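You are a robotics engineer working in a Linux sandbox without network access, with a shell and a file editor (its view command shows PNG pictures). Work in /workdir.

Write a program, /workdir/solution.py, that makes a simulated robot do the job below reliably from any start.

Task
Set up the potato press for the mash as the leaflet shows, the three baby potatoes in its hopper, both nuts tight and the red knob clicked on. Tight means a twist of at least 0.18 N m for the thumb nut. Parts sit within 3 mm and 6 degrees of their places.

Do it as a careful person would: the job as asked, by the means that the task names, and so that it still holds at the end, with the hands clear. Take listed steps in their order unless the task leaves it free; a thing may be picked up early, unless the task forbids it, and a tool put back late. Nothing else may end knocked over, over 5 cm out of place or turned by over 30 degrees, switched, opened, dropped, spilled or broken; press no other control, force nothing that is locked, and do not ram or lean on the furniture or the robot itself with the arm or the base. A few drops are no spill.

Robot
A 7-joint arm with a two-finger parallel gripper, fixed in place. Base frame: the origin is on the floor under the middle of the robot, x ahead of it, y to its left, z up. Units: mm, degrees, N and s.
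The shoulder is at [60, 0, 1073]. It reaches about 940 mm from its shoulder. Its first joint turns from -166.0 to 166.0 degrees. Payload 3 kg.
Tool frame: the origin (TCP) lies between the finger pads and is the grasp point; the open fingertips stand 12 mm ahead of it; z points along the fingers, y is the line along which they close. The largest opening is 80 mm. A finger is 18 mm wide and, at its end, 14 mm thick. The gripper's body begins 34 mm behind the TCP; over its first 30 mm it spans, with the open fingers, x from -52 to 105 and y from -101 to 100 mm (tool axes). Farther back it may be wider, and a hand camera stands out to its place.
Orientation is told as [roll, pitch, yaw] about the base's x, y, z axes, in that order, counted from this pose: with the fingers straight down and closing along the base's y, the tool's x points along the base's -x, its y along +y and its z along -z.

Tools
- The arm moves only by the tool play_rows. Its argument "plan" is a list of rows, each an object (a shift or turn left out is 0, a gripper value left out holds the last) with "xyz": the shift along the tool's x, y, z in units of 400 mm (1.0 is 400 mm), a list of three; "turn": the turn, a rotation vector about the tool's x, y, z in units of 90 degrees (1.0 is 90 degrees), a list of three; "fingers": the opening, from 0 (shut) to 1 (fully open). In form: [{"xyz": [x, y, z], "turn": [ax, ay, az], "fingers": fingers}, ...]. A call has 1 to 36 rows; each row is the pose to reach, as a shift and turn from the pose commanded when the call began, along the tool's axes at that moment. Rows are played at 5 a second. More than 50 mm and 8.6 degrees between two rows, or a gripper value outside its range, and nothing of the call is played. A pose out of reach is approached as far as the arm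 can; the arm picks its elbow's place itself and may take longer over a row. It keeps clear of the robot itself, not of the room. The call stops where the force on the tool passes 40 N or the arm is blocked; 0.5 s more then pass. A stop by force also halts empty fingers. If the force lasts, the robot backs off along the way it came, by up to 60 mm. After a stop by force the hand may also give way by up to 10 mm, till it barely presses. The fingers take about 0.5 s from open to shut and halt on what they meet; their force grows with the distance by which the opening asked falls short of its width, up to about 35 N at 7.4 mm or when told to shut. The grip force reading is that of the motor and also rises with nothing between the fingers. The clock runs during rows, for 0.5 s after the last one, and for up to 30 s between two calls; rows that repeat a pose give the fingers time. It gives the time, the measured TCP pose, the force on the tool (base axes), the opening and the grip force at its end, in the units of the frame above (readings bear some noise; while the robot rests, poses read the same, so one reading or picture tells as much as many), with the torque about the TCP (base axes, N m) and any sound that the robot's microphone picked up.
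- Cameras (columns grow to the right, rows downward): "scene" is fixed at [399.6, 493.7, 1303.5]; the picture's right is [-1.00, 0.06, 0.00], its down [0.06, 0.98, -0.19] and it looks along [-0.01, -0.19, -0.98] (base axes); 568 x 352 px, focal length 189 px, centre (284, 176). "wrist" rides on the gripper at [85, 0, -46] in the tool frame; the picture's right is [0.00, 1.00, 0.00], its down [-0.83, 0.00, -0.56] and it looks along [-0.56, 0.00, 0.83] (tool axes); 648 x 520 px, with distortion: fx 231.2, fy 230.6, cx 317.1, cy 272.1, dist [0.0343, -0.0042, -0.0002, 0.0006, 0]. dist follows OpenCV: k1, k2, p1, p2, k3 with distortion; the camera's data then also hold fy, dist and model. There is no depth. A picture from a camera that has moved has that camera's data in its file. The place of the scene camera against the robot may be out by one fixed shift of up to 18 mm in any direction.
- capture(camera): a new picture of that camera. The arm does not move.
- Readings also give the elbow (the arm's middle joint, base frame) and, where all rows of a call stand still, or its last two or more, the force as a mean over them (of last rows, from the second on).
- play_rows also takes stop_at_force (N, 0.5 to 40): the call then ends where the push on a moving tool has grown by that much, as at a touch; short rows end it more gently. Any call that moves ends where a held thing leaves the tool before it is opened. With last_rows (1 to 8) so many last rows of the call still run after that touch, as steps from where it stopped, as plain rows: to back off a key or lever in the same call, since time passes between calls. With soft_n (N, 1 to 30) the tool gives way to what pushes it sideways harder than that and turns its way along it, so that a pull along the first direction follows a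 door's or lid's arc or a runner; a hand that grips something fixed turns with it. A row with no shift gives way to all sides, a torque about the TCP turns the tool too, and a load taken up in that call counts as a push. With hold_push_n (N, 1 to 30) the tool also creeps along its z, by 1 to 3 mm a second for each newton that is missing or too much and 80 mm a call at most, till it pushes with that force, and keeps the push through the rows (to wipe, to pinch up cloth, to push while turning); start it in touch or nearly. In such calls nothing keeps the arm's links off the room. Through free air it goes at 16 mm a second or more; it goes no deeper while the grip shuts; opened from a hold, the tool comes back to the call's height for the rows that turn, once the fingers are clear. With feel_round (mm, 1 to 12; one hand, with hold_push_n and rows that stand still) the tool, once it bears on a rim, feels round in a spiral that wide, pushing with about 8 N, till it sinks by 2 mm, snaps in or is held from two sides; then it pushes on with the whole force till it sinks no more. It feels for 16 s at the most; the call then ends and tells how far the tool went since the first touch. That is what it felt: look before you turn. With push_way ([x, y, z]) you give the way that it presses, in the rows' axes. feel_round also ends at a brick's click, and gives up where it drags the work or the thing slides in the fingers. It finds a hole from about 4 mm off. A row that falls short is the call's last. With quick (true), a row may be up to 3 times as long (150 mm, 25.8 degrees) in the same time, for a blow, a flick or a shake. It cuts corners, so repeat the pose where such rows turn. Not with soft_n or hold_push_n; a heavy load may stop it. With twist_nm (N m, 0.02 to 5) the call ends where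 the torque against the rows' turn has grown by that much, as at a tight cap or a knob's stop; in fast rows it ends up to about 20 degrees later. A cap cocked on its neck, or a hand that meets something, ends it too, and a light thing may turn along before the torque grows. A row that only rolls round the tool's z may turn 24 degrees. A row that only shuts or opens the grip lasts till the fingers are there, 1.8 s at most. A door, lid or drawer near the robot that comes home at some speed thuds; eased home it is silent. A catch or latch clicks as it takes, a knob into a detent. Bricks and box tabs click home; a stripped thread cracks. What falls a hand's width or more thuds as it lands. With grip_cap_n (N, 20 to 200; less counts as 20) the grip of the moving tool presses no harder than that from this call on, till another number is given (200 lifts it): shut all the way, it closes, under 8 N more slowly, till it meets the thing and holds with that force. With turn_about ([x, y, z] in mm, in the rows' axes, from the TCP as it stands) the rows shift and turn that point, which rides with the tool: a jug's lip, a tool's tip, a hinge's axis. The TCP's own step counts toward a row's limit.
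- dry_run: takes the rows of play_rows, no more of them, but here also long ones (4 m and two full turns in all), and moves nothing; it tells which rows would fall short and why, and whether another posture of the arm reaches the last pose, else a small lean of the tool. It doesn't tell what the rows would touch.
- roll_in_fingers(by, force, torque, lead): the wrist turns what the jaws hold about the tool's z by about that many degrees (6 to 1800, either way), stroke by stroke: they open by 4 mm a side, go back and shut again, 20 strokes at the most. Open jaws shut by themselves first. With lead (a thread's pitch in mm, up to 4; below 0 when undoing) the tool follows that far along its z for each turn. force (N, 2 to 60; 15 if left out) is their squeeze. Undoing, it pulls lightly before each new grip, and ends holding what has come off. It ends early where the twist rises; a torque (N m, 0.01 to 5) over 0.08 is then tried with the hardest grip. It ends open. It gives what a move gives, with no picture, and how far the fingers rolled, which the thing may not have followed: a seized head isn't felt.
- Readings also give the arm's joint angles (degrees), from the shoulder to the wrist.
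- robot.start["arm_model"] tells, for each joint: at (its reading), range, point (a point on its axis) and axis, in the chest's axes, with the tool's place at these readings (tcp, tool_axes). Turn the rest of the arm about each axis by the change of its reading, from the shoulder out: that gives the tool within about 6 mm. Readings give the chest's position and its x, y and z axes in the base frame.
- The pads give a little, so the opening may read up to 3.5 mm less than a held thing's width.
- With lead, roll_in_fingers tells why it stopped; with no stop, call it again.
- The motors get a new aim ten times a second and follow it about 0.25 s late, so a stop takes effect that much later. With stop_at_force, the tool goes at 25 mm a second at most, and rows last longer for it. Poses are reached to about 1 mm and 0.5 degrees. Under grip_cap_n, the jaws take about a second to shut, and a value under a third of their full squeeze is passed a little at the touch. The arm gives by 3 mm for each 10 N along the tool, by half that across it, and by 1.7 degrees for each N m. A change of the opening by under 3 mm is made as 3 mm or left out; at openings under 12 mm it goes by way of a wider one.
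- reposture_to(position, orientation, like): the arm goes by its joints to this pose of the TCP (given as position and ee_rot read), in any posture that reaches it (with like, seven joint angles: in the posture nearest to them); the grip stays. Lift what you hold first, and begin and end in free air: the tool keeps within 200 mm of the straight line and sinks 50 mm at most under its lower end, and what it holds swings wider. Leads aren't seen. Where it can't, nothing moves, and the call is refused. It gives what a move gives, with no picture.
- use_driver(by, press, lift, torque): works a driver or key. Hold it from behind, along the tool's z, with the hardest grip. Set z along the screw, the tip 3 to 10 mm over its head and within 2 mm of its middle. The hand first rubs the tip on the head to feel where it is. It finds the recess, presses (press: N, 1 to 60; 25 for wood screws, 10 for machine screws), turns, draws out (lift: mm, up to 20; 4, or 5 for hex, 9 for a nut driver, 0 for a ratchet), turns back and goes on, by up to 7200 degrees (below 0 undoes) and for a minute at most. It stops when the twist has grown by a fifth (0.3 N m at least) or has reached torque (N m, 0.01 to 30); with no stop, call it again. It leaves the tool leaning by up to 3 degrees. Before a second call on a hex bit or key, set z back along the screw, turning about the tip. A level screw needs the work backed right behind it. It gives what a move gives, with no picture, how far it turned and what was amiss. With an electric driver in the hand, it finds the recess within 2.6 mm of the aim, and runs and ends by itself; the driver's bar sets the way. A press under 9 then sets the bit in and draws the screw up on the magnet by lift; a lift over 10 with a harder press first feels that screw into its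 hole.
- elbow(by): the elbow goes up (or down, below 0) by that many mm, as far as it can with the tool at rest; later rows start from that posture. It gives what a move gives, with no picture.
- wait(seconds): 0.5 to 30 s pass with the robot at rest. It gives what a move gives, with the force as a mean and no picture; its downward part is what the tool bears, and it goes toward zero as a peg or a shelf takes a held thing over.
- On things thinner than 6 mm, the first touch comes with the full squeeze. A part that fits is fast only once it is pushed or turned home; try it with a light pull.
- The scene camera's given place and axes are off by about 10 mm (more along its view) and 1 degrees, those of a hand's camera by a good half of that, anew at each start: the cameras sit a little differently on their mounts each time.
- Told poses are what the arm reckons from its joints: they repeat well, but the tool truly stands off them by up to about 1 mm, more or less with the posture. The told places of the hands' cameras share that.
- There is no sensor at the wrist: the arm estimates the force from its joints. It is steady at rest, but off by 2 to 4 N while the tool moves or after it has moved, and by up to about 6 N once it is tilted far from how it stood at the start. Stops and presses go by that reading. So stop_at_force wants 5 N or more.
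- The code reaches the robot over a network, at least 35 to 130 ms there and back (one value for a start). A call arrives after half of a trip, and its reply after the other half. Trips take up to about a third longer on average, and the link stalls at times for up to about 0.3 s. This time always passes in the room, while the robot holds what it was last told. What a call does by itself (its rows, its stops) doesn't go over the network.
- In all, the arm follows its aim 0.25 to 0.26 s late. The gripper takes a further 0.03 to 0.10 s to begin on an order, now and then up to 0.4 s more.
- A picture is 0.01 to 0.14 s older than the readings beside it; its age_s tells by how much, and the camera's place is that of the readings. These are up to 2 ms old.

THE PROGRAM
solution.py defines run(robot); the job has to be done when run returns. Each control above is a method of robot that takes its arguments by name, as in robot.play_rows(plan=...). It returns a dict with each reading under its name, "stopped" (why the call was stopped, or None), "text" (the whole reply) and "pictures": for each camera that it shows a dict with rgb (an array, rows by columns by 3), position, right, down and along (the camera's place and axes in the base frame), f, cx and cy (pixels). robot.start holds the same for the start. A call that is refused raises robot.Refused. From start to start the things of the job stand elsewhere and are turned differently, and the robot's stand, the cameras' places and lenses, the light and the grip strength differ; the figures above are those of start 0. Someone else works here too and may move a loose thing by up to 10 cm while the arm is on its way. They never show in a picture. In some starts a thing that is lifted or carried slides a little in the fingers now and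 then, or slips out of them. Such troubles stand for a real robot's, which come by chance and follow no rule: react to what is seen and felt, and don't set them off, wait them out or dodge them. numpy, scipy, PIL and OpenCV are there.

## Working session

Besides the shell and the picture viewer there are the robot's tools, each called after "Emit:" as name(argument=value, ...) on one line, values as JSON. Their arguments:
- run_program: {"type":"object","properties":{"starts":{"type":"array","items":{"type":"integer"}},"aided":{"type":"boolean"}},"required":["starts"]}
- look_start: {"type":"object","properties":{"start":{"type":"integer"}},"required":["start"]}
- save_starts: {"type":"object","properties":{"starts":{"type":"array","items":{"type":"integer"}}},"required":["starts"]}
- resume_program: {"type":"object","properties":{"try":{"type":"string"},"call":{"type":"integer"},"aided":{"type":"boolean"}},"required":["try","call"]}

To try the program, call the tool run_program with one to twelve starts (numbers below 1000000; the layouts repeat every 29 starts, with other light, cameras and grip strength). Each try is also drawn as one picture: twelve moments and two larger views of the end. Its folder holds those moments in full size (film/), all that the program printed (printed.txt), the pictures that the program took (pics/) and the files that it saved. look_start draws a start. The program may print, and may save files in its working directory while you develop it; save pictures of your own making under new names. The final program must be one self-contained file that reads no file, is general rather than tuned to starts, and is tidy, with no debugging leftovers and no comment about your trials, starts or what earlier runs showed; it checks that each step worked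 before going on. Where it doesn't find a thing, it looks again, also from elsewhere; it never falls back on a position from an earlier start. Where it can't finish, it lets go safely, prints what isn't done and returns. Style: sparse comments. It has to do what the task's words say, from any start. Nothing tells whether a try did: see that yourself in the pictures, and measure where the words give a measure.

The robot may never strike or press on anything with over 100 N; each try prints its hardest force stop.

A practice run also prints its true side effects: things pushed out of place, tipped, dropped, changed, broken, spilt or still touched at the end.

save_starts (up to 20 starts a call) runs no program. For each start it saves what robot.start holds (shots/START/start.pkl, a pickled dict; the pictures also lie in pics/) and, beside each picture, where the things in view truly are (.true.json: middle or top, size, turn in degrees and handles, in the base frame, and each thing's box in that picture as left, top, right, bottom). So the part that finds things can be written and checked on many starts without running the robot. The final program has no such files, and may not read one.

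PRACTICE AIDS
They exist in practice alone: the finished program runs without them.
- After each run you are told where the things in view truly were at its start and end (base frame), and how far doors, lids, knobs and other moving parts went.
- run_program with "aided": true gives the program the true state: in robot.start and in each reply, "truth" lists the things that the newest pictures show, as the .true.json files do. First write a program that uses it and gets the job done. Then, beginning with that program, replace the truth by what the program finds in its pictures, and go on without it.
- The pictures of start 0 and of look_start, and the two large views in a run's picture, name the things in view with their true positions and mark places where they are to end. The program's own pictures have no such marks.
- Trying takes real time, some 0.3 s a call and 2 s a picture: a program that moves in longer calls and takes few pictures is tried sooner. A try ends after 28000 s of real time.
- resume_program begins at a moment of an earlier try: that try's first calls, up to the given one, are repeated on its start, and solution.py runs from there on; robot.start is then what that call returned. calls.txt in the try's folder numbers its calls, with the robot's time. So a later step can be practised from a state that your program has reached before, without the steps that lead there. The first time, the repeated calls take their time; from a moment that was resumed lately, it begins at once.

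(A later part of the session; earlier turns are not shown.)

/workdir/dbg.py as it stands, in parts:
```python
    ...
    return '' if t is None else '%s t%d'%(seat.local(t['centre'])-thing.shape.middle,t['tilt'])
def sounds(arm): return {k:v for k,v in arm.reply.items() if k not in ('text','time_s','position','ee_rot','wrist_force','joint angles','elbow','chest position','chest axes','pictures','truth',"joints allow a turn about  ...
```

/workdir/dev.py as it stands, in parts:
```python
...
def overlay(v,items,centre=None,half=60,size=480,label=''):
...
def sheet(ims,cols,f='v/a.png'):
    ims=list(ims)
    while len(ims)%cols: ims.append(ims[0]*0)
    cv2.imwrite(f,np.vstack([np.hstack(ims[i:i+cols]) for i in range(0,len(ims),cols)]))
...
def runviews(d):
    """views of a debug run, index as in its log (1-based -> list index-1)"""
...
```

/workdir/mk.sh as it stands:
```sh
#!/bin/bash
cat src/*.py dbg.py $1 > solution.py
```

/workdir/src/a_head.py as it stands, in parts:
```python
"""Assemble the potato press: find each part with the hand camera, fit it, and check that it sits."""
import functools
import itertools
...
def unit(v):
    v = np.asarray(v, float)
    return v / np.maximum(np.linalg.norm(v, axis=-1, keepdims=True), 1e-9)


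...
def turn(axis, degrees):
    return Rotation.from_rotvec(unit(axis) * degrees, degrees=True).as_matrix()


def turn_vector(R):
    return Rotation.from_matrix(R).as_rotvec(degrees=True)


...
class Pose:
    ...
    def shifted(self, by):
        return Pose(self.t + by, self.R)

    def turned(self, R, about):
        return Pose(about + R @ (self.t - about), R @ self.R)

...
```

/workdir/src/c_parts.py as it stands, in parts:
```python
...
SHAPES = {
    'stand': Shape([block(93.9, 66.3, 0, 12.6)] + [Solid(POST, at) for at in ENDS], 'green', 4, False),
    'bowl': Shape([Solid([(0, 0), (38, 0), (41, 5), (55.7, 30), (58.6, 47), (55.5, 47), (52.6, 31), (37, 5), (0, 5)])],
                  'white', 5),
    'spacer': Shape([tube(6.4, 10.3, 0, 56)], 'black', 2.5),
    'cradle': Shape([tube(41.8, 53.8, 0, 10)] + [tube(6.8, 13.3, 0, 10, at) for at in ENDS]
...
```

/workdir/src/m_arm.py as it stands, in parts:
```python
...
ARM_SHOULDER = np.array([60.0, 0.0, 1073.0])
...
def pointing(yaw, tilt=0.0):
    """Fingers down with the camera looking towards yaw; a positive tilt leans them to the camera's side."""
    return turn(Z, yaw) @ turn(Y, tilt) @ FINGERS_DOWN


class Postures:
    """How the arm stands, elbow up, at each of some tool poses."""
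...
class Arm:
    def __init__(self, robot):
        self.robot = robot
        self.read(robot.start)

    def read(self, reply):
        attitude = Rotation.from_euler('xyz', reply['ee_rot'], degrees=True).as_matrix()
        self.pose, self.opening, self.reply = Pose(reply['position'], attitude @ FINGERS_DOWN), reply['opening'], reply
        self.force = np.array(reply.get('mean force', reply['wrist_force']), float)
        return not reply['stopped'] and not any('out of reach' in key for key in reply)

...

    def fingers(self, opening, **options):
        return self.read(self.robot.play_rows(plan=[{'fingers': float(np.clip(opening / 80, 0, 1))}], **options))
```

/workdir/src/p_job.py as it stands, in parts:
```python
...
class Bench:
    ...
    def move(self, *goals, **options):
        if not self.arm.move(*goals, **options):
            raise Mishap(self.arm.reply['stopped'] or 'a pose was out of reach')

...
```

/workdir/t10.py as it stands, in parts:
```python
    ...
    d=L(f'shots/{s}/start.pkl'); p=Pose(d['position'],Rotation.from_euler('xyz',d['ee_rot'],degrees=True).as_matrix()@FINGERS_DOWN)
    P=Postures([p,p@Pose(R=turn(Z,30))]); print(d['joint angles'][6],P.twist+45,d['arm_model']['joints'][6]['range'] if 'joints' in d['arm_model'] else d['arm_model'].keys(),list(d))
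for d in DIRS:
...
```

View /workdir/runs/025_start64/film.png

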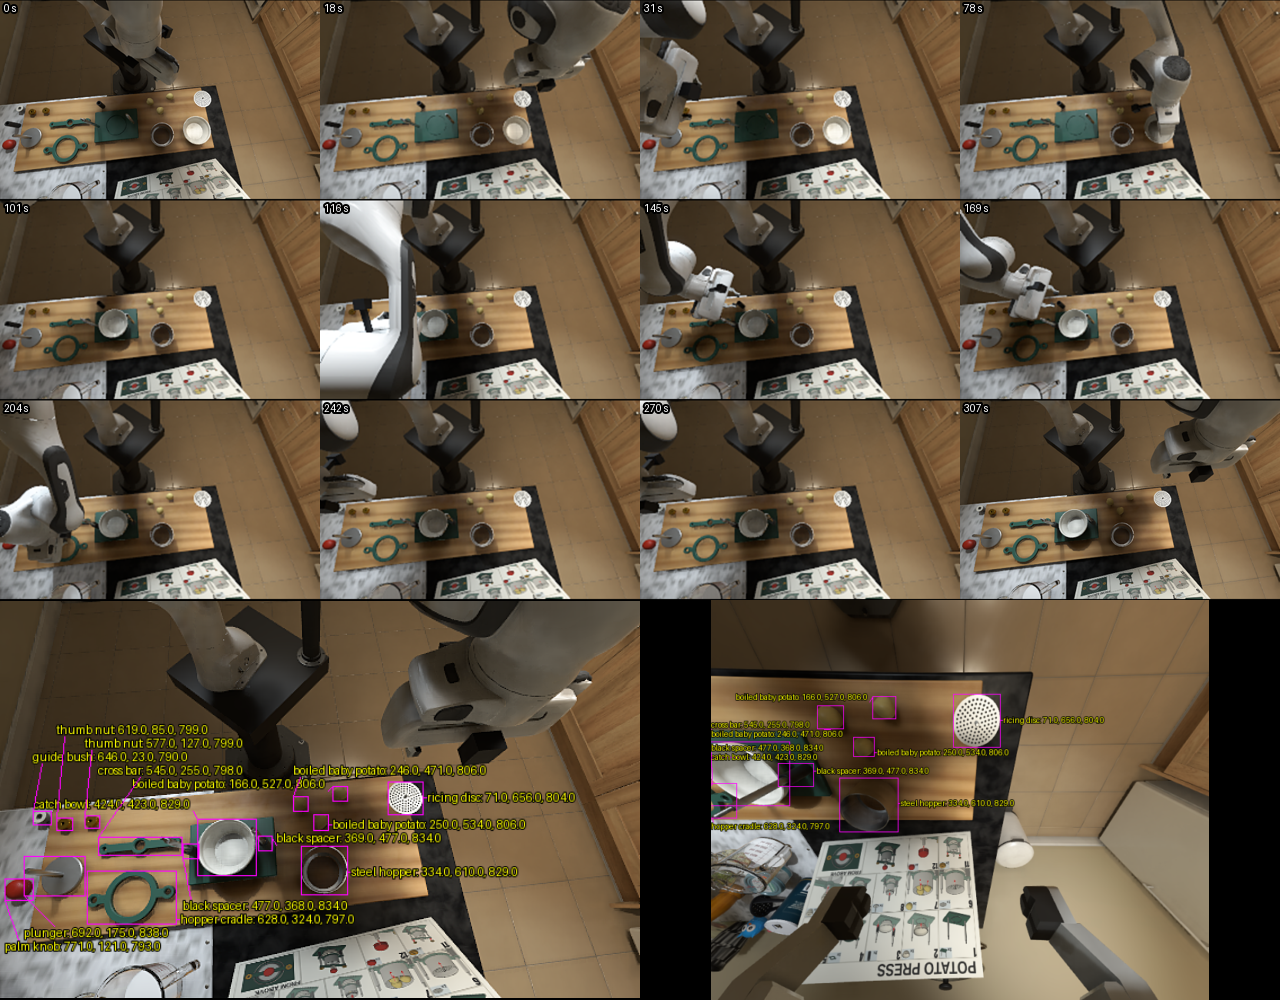

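```bash
cd /workdir && ls runs/025_start64/film; python - <<'E'
import cv2,glob,numpy as np
fs=sorted(glob.glob('runs/025_start64/film/*')); ims=[cv2.imread(fs[i]) for i in (3,5,8,9)]
cv2.imwrite('v/a.png',np.vstack([np.hstack(ims[:2]),np.hstack(ims[2:])]))
E
cat kin.py | head -50; grep -n -E "===== spacer" -A5 runs/025_start64/log.txt | sed -n 7,14p | cut -c1-200
```

```text
00_0s.png
01_18s.png
02_31s.png
03_78s.png
04_101s.png
05_116s.png
06_145s.png
07_169s.png
08_204s.png
09_242s.png
10_270s.png
11_307s.png
import numpy as np
from scipy.spatial.transform import Rotation as Rot
def fk(m,q):
    R=np.eye(3); t=np.zeros(3)
    for a,p,d in zip(m['axis'],m['point'],np.array(q)-m['at']):
        a=np.array(a)/np.linalg.norm(a); r=Rot.from_rotvec(a*d,degrees=True).as_matrix(); p=np.array(p)
        t=t+R@(p-r@p); R=R@r
    return R@m['tcp']+t+[0,0,1073],R@np.array(m['tool_axes']).T
--
38:[20] ===== spacer t 129.5
39-[20] pick [ 62.7 -94.7  27.9] lean 55.0 cost 2.1
40-[21] relook 64 [ 0.8 -0.3  0.1] ERR [-0.5 -0.5 -1. ] t0
41-[21] closed 20.4 25.9 [ 0.  -0.3  1.1]
42-[22] MISHAP the spacer is not held as planned {'stopped': None, 'mean force': [0.7, 0.06, 0.8], 'moment': [-0.13, -0.21, 0.19], 'opening': 20.4, 'grip_force': 25.9}
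43:[27] ===== spacer t 160.6
44-[27] pick [ 62.9 -94.5  27.9] lean 55.0 cost 2.1
```

View /workdir/v/a.png

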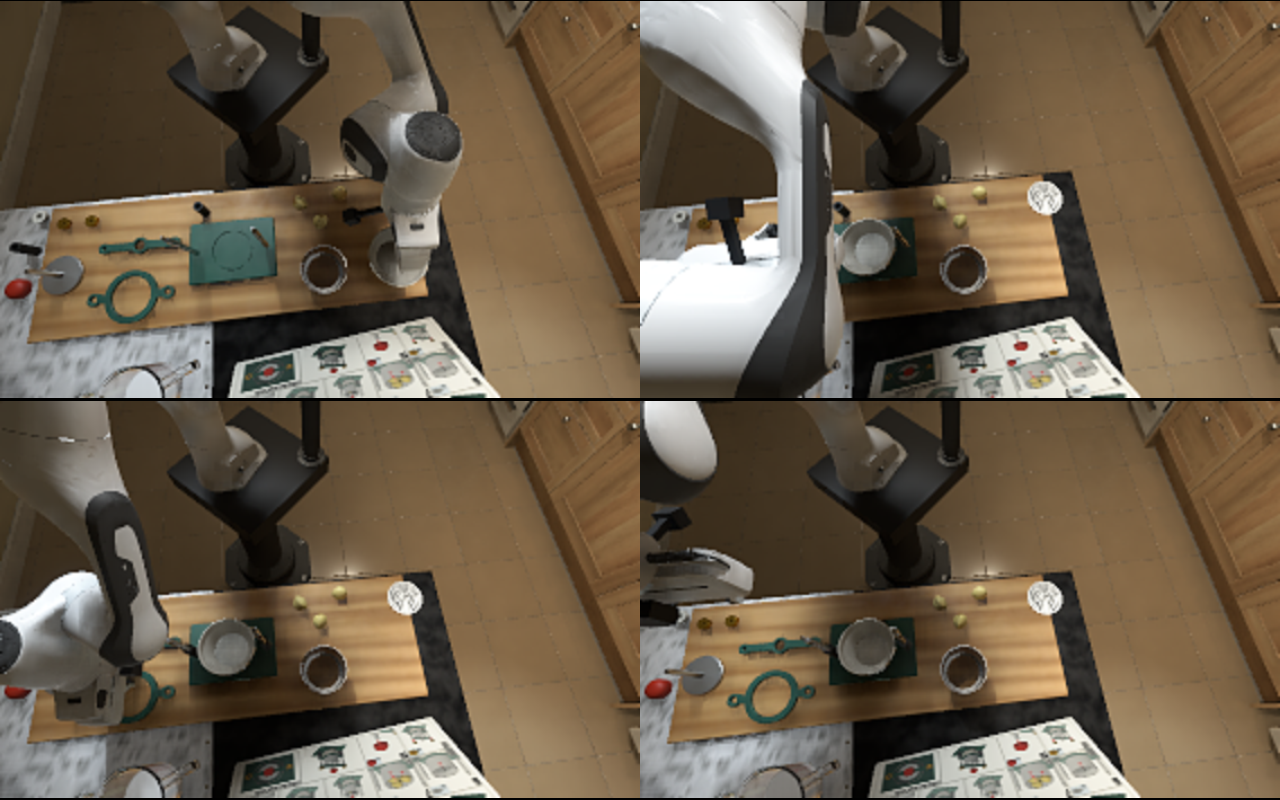

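```bash
cd /workdir && awk '$2>195 && $2<206' runs/025_start64/calls.txt; cat > x.py <<'E'
def run(robot):
    arm=Arm(robot)
    def rep(s):
        r=arm.reply; P=Postures([arm.pose]); left=unit(np.cross(Z,P.wrist[0]-ARM_SHOULDER))
        print(s,r['joint angles'],r['elbow'],'side %.0f'%((r['elbow']-ARM_SHOULDER)@left),r['position'],r['ee_rot'],r['time_s'],r['stopped'])
    rep('start')
    for i in range(3):
        arm.read(robot.elbow(by=200)); rep('up')
    print(arm.reply['text'][-300:])
    arm.move(arm.pose.shifted(-60*Z),stop_at_force=10); rep('down')
E
./mk.sh x.py
cat > t13.py <<'E'
from dev import *
V=runviews('runs/025_start63'); a,b=V[26],V[27]; sh=SHAPES['cradle']
sheet([overlay(a,[(sh,a.tool@b.seen_held)],half=230,size=700),overlay(b,[(sh,b.tool@b.seen_held)],half=230,size=700)],2)
E
python t13.py
```

```text
86 195.8 s play_rows
87 195.9 s capture
88 201.2 s play_rows
89 201.3 s capture
90 202.2 s play_rows
91 204.1 s play_rows
92 205.1 s play_rows
```

View /workdir/v/a.png

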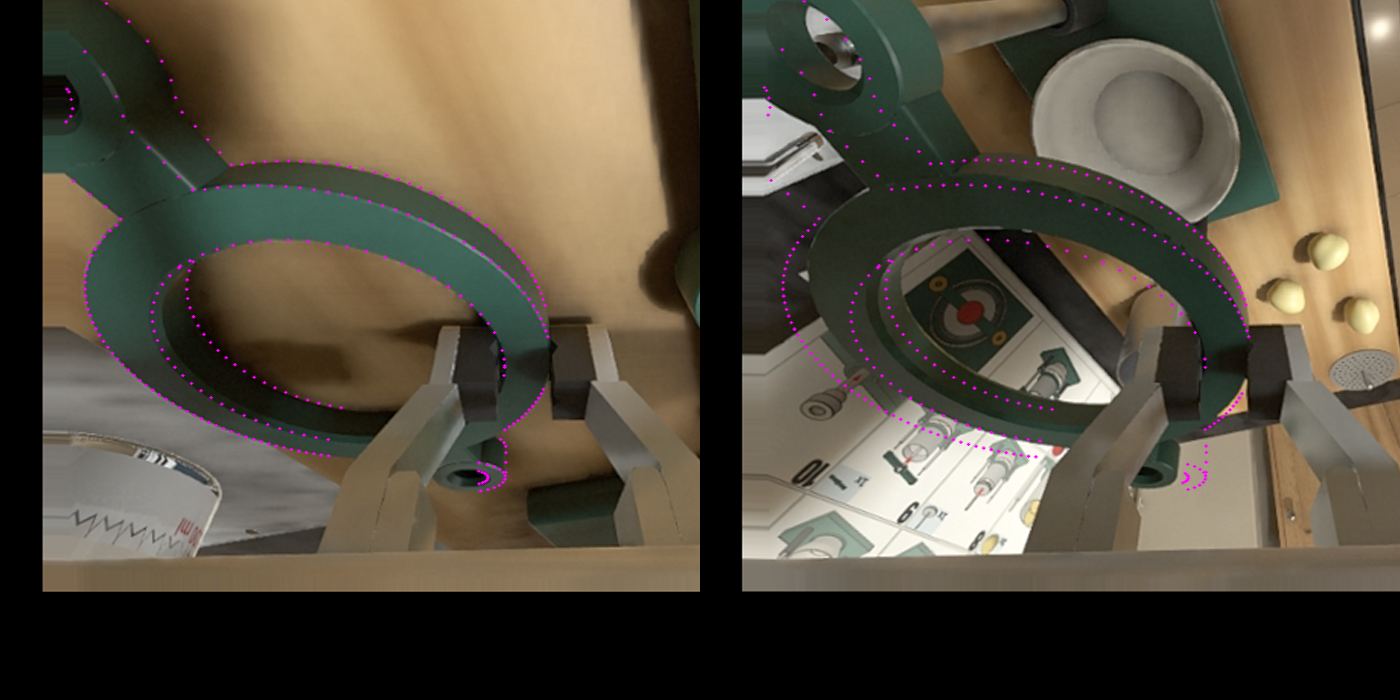

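Emit:
resume_program(try="runs/025_start64", call=89, aided=true)

```text
start 64: the program ran to its end; ended at 208 s after 4 calls; force stops 0; side effects: none; picture: runs/026_start64/film.png
truly, at the start (base frame, mm): catch bowl middle [225.0, 713.0, 815.0], turned -45.0 degrees; black spacer middle [400.0, 311.0, 820.0], turned 87.0 degrees; black spacer middle [703.0, 75.0, 808.0], turned -151.0 degrees; hopper cradle middle [628.0, 324.0, 797.0], turned -45.0 degrees; steel hopper middle [334.0, 610.0, 829.0], turned -45.0 degrees; ricing disc middle [71.0, 655.0, 804.0], turned 91.0 degrees; boiled baby potato middle [166.0, 527.0, 806.0], turned -47.0 degrees; boiled baby potato middle [250.0, 534.0, 806.0], turned 23.0 degrees; boiled baby potato middle [246.0, 471.0, 806.0], turned 92.0 degrees; plunger middle [692.0, 175.0, 838.0], turned -45.0 degrees; cross bar middle [545.0, 255.0, 798.0], turned -45.0 degrees; guide bush middle [646.0, 23.0, 790.0], turned -155.0 degrees; thumb nut middle [577.0, 127.0, 799.0], turned -45.0 degrees; thumb nut middle [619.0, 85.0, 799.0], turned -45.0 degrees; palm knob middle [771.0, 121.0, 793.0], turned 130.0 degrees; press stand middle [423.0, 423.0, 881.0], turned -45.0 degrees
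truly, at the end (base frame, mm): catch bowl middle [424.0, 423.0, 829.0], turned -63.0 degrees; black spacer middle [369.0, 477.0, 834.0], turned -137.0 degrees; black spacer middle [477.0, 368.0, 834.0], turned -45.0 degrees; hopper cradle middle [628.0, 324.0, 797.0], turned -45.0 degrees; steel hopper middle [334.0, 610.0, 829.0], turned -45.0 degrees; ricing disc middle [71.0, 655.0, 804.0], turned 91.0 degrees; boiled baby potato middle [166.0, 527.0, 806.0], turned -47.0 degrees; boiled baby potato middle [250.0, 534.0, 806.0], turned 23.0 degrees; boiled baby potato middle [246.0, 471.0, 806.0], turned 92.0 degrees; plunger middle [692.0, 175.0, 838.0], turned -45.0 degrees; cross bar middle [545.0, 255.0, 798.0], turned -45.0 degrees; palm knob middle [771.0, 121.0, 793.0], turned 130.0 degrees; press stand middle [423.0, 423.0, 881.0], turned -45.0 degrees; long pastry board middle [423.0, 423.0, 786.0], turned -45.0 degrees; measuring jug middle [692.0, 503.0, 833.0], turned -20.0 degrees; small glass bowl middle [815.0, 435.0, 801.0], turned -45.0 degrees
start [57.1, 29.4, -29.6, 114.2, 21.2, 42.0, -120.1] [212.2, 159.9, 1313.2] side 68 [592.4, 289.5, 870.8] [0.3, 0.0, 134.6] 201.3 None
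up [49.3, 27.5, -21.5, 114.5, 14.9, 40.9, -116.0] [222.0, 143.0, 1317.9] side 48 [592.4, 289.6, 870.9] [0.3, 0.0, 134.7] 202.5 None
up [49.4, 27.5, -21.5, 114.5, 15.0, 40.9, -116.0] [222.0, 143.0, 1317.9] side 48 [592.4, 289.5, 870.9] [0.3, 0.0, 134.7] 203.4 None
up [49.4, 27.5, -21.5, 114.5, 15.0, 40.9, -116.0] [222.0, 143.0, 1317.9] side 48 [592.4, 289.5, 870.9] [0.3, 0.0, 134.7] 204.3 None
ent: [-0.17, 0.09, -0.02]
opening: 28.3
grip_force: 0.1
joint angles: [49.4, 27.5, -21.5, 114.5, 15.0, 40.9, -116.0]
elbow: [222.0, 143.0, 1317.9]
out of reach, approached as far as the arm can: row 1
chest position: [-0.0, 0.1, 1072.9]
chest axes: [[1.0, 0.0, 0.0], [0.0, 1.0, 0.0], [0.0, 0.0, 1.0]]
down [46.5, 34.3, -17.9, 113.7, 17.6, 34.9, -117.7] [246.0, 158.9, 1290.1] side 51 [592.4, 289.7, 811.3] [0.3, 0.0, 134.7] 207.8 None
```

```bash
cd /workdir && python - <<'E'
s=open('src/m_arm.py').read()
s=s.replace('''        self.robot = robot
        self.read(robot.start)
''','''        self.robot, self.model = robot, robot.start['arm_model']
        self.read(robot.start)
''')
s=s.replace('''    def fingers(self, opening''','''    def tool_at(self, joints):
        pose = Pose(self.model['tcp'], np.transpose(self.model['tool_axes']))
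        for axis, point, change in list(zip(self.model['axis'], self.model['point'], np.subtract(joints, self.model['at'])))[::-1]:
            pose = pose.turned(turn(axis, change), np.array(point))
        return pose

    @property
    def elbow_astray(self):
        return abs(self.reply['joint angles'][2]) > 8

    def raise_elbow(self):
        """Swing the elbow back over the line from shoulder to wrist, where the clearances count on it."""
        now = np.array(self.reply['joint angles'])
        goal = self.tool_at(now)

        def misses(joints):
            tool = self.tool_at(joints)
            return np.r_[tool.t - goal.t, 5 * turn_vector(tool.R @ goal.R.T), joints[2], 0.01 * (joints - now)]

        low, high = np.transpose(self.model['range'])
        like = least_squares(misses, np.clip(now, low + 1, high - 1), bounds=(low, high)).x
        with contextlib.suppress(self.robot.Refused):
            self.read(self.robot.reposture_to(position=self.reply['position'], orientation=self.reply['ee_rot'], like=like.tolist()))

    def fingers(self, opening''')
open('src/m_arm.py','w').write(s)
s=open('src/a_head.py').read()
s=s.replace("import functools","import contextlib\nimport copy\nimport functools")
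open('src/a_head.py','w').write(s)
E
cat > x.py <<'E'
def run(robot):
    robot.start.setdefault('arm_model',None)
    arm=Arm(robot)
    def rep(s):
        r=arm.reply; P=Postures([arm.pose]); left=unit(np.cross(Z,P.wrist[0]-ARM_SHOULDER))
        print(s,r['joint angles'],'side %.0f'%((r['elbow']-ARM_SHOULDER)@left),r['position'],r['ee_rot'],r['time_s'],r['stopped'])
    rep('start'); print(arm.tool_at(arm.reply['joint angles']).t)
    arm.move(arm.pose.shifted(100*Z)); rep('up')
    arm.raise_elbow(); rep('raised')
    p=arm.pose
    arm.move(p.shifted(-150*Z),stop_at_force=10); rep('down')
    arm.move(p.shifted(100*Z)); rep('up')
    for yaw in (90,0,-90):
        arm.move(Pose([560,200,1050],pointing(yaw,40))); rep('lean %d'%yaw); arm.raise_elbow(); rep('raised')
        arm.move(arm.pose.shifted(-50*Z)); rep('down')
E
./mk.sh x.py
```

```text
(no output)
```

Emit:
resume_program(try="runs/025_start64", call=89, aided=true)

```text
start 64: the program ran to its end; ended at 234 s after 13 calls; force stops 0; side effects: none; picture: runs/027_start64/film.png
truly, at the start (base frame, mm): catch bowl middle [225.0, 713.0, 815.0], turned -45.0 degrees; black spacer middle [400.0, 311.0, 820.0], turned 87.0 degrees; black spacer middle [703.0, 75.0, 808.0], turned -151.0 degrees; hopper cradle middle [628.0, 324.0, 797.0], turned -45.0 degrees; steel hopper middle [334.0, 610.0, 829.0], turned -45.0 degrees; ricing disc middle [71.0, 655.0, 804.0], turned 91.0 degrees; boiled baby potato middle [166.0, 527.0, 806.0], turned -47.0 degrees; boiled baby potato middle [250.0, 534.0, 806.0], turned 23.0 degrees; boiled baby potato middle [246.0, 471.0, 806.0], turned 92.0 degrees; plunger middle [692.0, 175.0, 838.0], turned -45.0 degrees; cross bar middle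 [545.0, 255.0, 798.0], turned -45.0 degrees; guide bush middle [646.0, 23.0, 790.0], turned -155.0 degrees; thumb nut middle [577.0, 127.0, 799.0], turned -45.0 degrees; thumb nut middle [619.0, 85.0, 799.0], turned -45.0 degrees; palm knob middle [771.0, 121.0, 793.0], turned 130.0 degrees; press stand middle [423.0, 423.0, 881.0], turned -45.0 degrees
truly, at the end (base frame, mm): catch bowl middle [424.0, 423.0, 829.0], turned -63.0 degrees; black spacer middle [369.0, 477.0, 834.0], turned -137.0 degrees; black spacer middle [477.0, 368.0, 834.0], turned -45.0 degrees; hopper cradle middle [628.0, 324.0, 797.0], turned -45.0 degrees; steel hopper middle [334.0, 610.0, 829.0], turned -45.0 degrees; ricing disc middle [71.0, 655.0, 804.0], turned 91.0 degrees; boiled baby potato middle [166.0, 527.0, 806.0], turned -47.0 degrees; boiled baby potato middle [250.0, 534.0, 806.0], turned 23.0 degrees; boiled baby potato middle [246.0, 471.0, 806.0], turned 92.0 degrees; plunger middle [692.0, 175.0, 838.0], turned -45.0 degrees; cross bar middle [545.0, 255.0, 798.0], turned -45.0 degrees; guide bush middle [646.0, 23.0, 790.0], turned -155.0 degrees; thumb nut middle [577.0, 127.0, 799.0], turned -45.0 degrees; thumb nut middle [619.0, 85.0, 799.0], turned -45.0 degrees; palm knob middle [771.0, 121.0, 793.0], turned 130.0 degrees; press stand middle [423.0, 423.0, 881.0], turned -45.0 degrees
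start [57.1, 29.4, -29.6, 114.2, 21.2, 42.0, -120.1] side 68 [592.5, 289.6, 870.9] [0.3, 0.0, 134.6] 201.3 None
[ 592.2  289.6 -202.9]
up [61.1, 19.4, -34.8, 112.2, 13.8, 52.8, -115.3] side 51 [592.0, 289.4, 971.0] [0.3, 0.0, 134.7] 203.2 None
raised [27.3, 16.2, 1.3, 112.3, -0.3, 51.8, -106.0] side -2 [592.4, 288.9, 971.1] [0.3, -0.2, 134.7] 205.1 None
down [26.4, 31.4, 2.0, 114.4, -1.5, 34.6, -105.2] side -5 [592.1, 288.6, 821.1] [0.3, -0.3, 134.7] 212.1 None
up [24.5, 10.1, 4.5, 105.5, -1.2, 64.6, -105.2] side -3 [592.1, 290.4, 1071.2] [0.2, 0.3, 134.6] 214.7 None
lean 90 [33.2, 12.0, 0.1, 107.5, -32.4, 85.8, -47.0] side -1 [559.6, 200.1, 1049.5] [0.2, 39.8, 90.3] 217.6 None
raised [33.2, 12.0, 0.1, 107.5, -32.4, 85.8, -47.0] side -0 [559.6, 200.1, 1049.6] [0.2, 39.7, 90.3] 218.5 None
down [32.7, 15.1, 0.2, 110.6, -33.0, 80.4, -43.9] side -1 [558.8, 199.8, 999.6] [0.2, 39.7, 90.3] 220.1 None
lean 0 [23.0, 25.2, -7.2, 86.0, 13.3, 107.9, 14.8] side 10 [560.8, 200.5, 1050.2] [-0.1, 40.1, 0.2] 224.4 None
raised [16.7, 25.0, 0.6, 86.1, 11.0, 107.4, 16.7] side -1 [560.8, 200.5, 1050.3] [-0.2, 40.1, 0.2] 225.5 None
down [16.8, 27.1, 0.6, 90.3, 10.8, 101.2, 15.6] side -1 [560.9, 200.3, 1000.5] [-0.1, 40.1, 0.2] 227.1 None
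lean -90 [16.4, -2.4, -4.4, 129.6, 49.8, 55.1, 71.4] side 0 [559.4, 199.8, 1049.9] [0.3, 40.0, -89.7] 231.3 None
raised [16.4, -2.4, -4.4, 129.6, 49.7, 55.1, 71.4] side 0 [559.4, 199.8, 1049.7] [0.2, 40.0, -89.7] 232.3 None
down [16.6, 2.1, -3.9, 131.3, 54.0, 51.0, 65.4] side 3 [559.5, 200.1, 999.9] [0.2, 40.0, -89.7] 233.9 None
```

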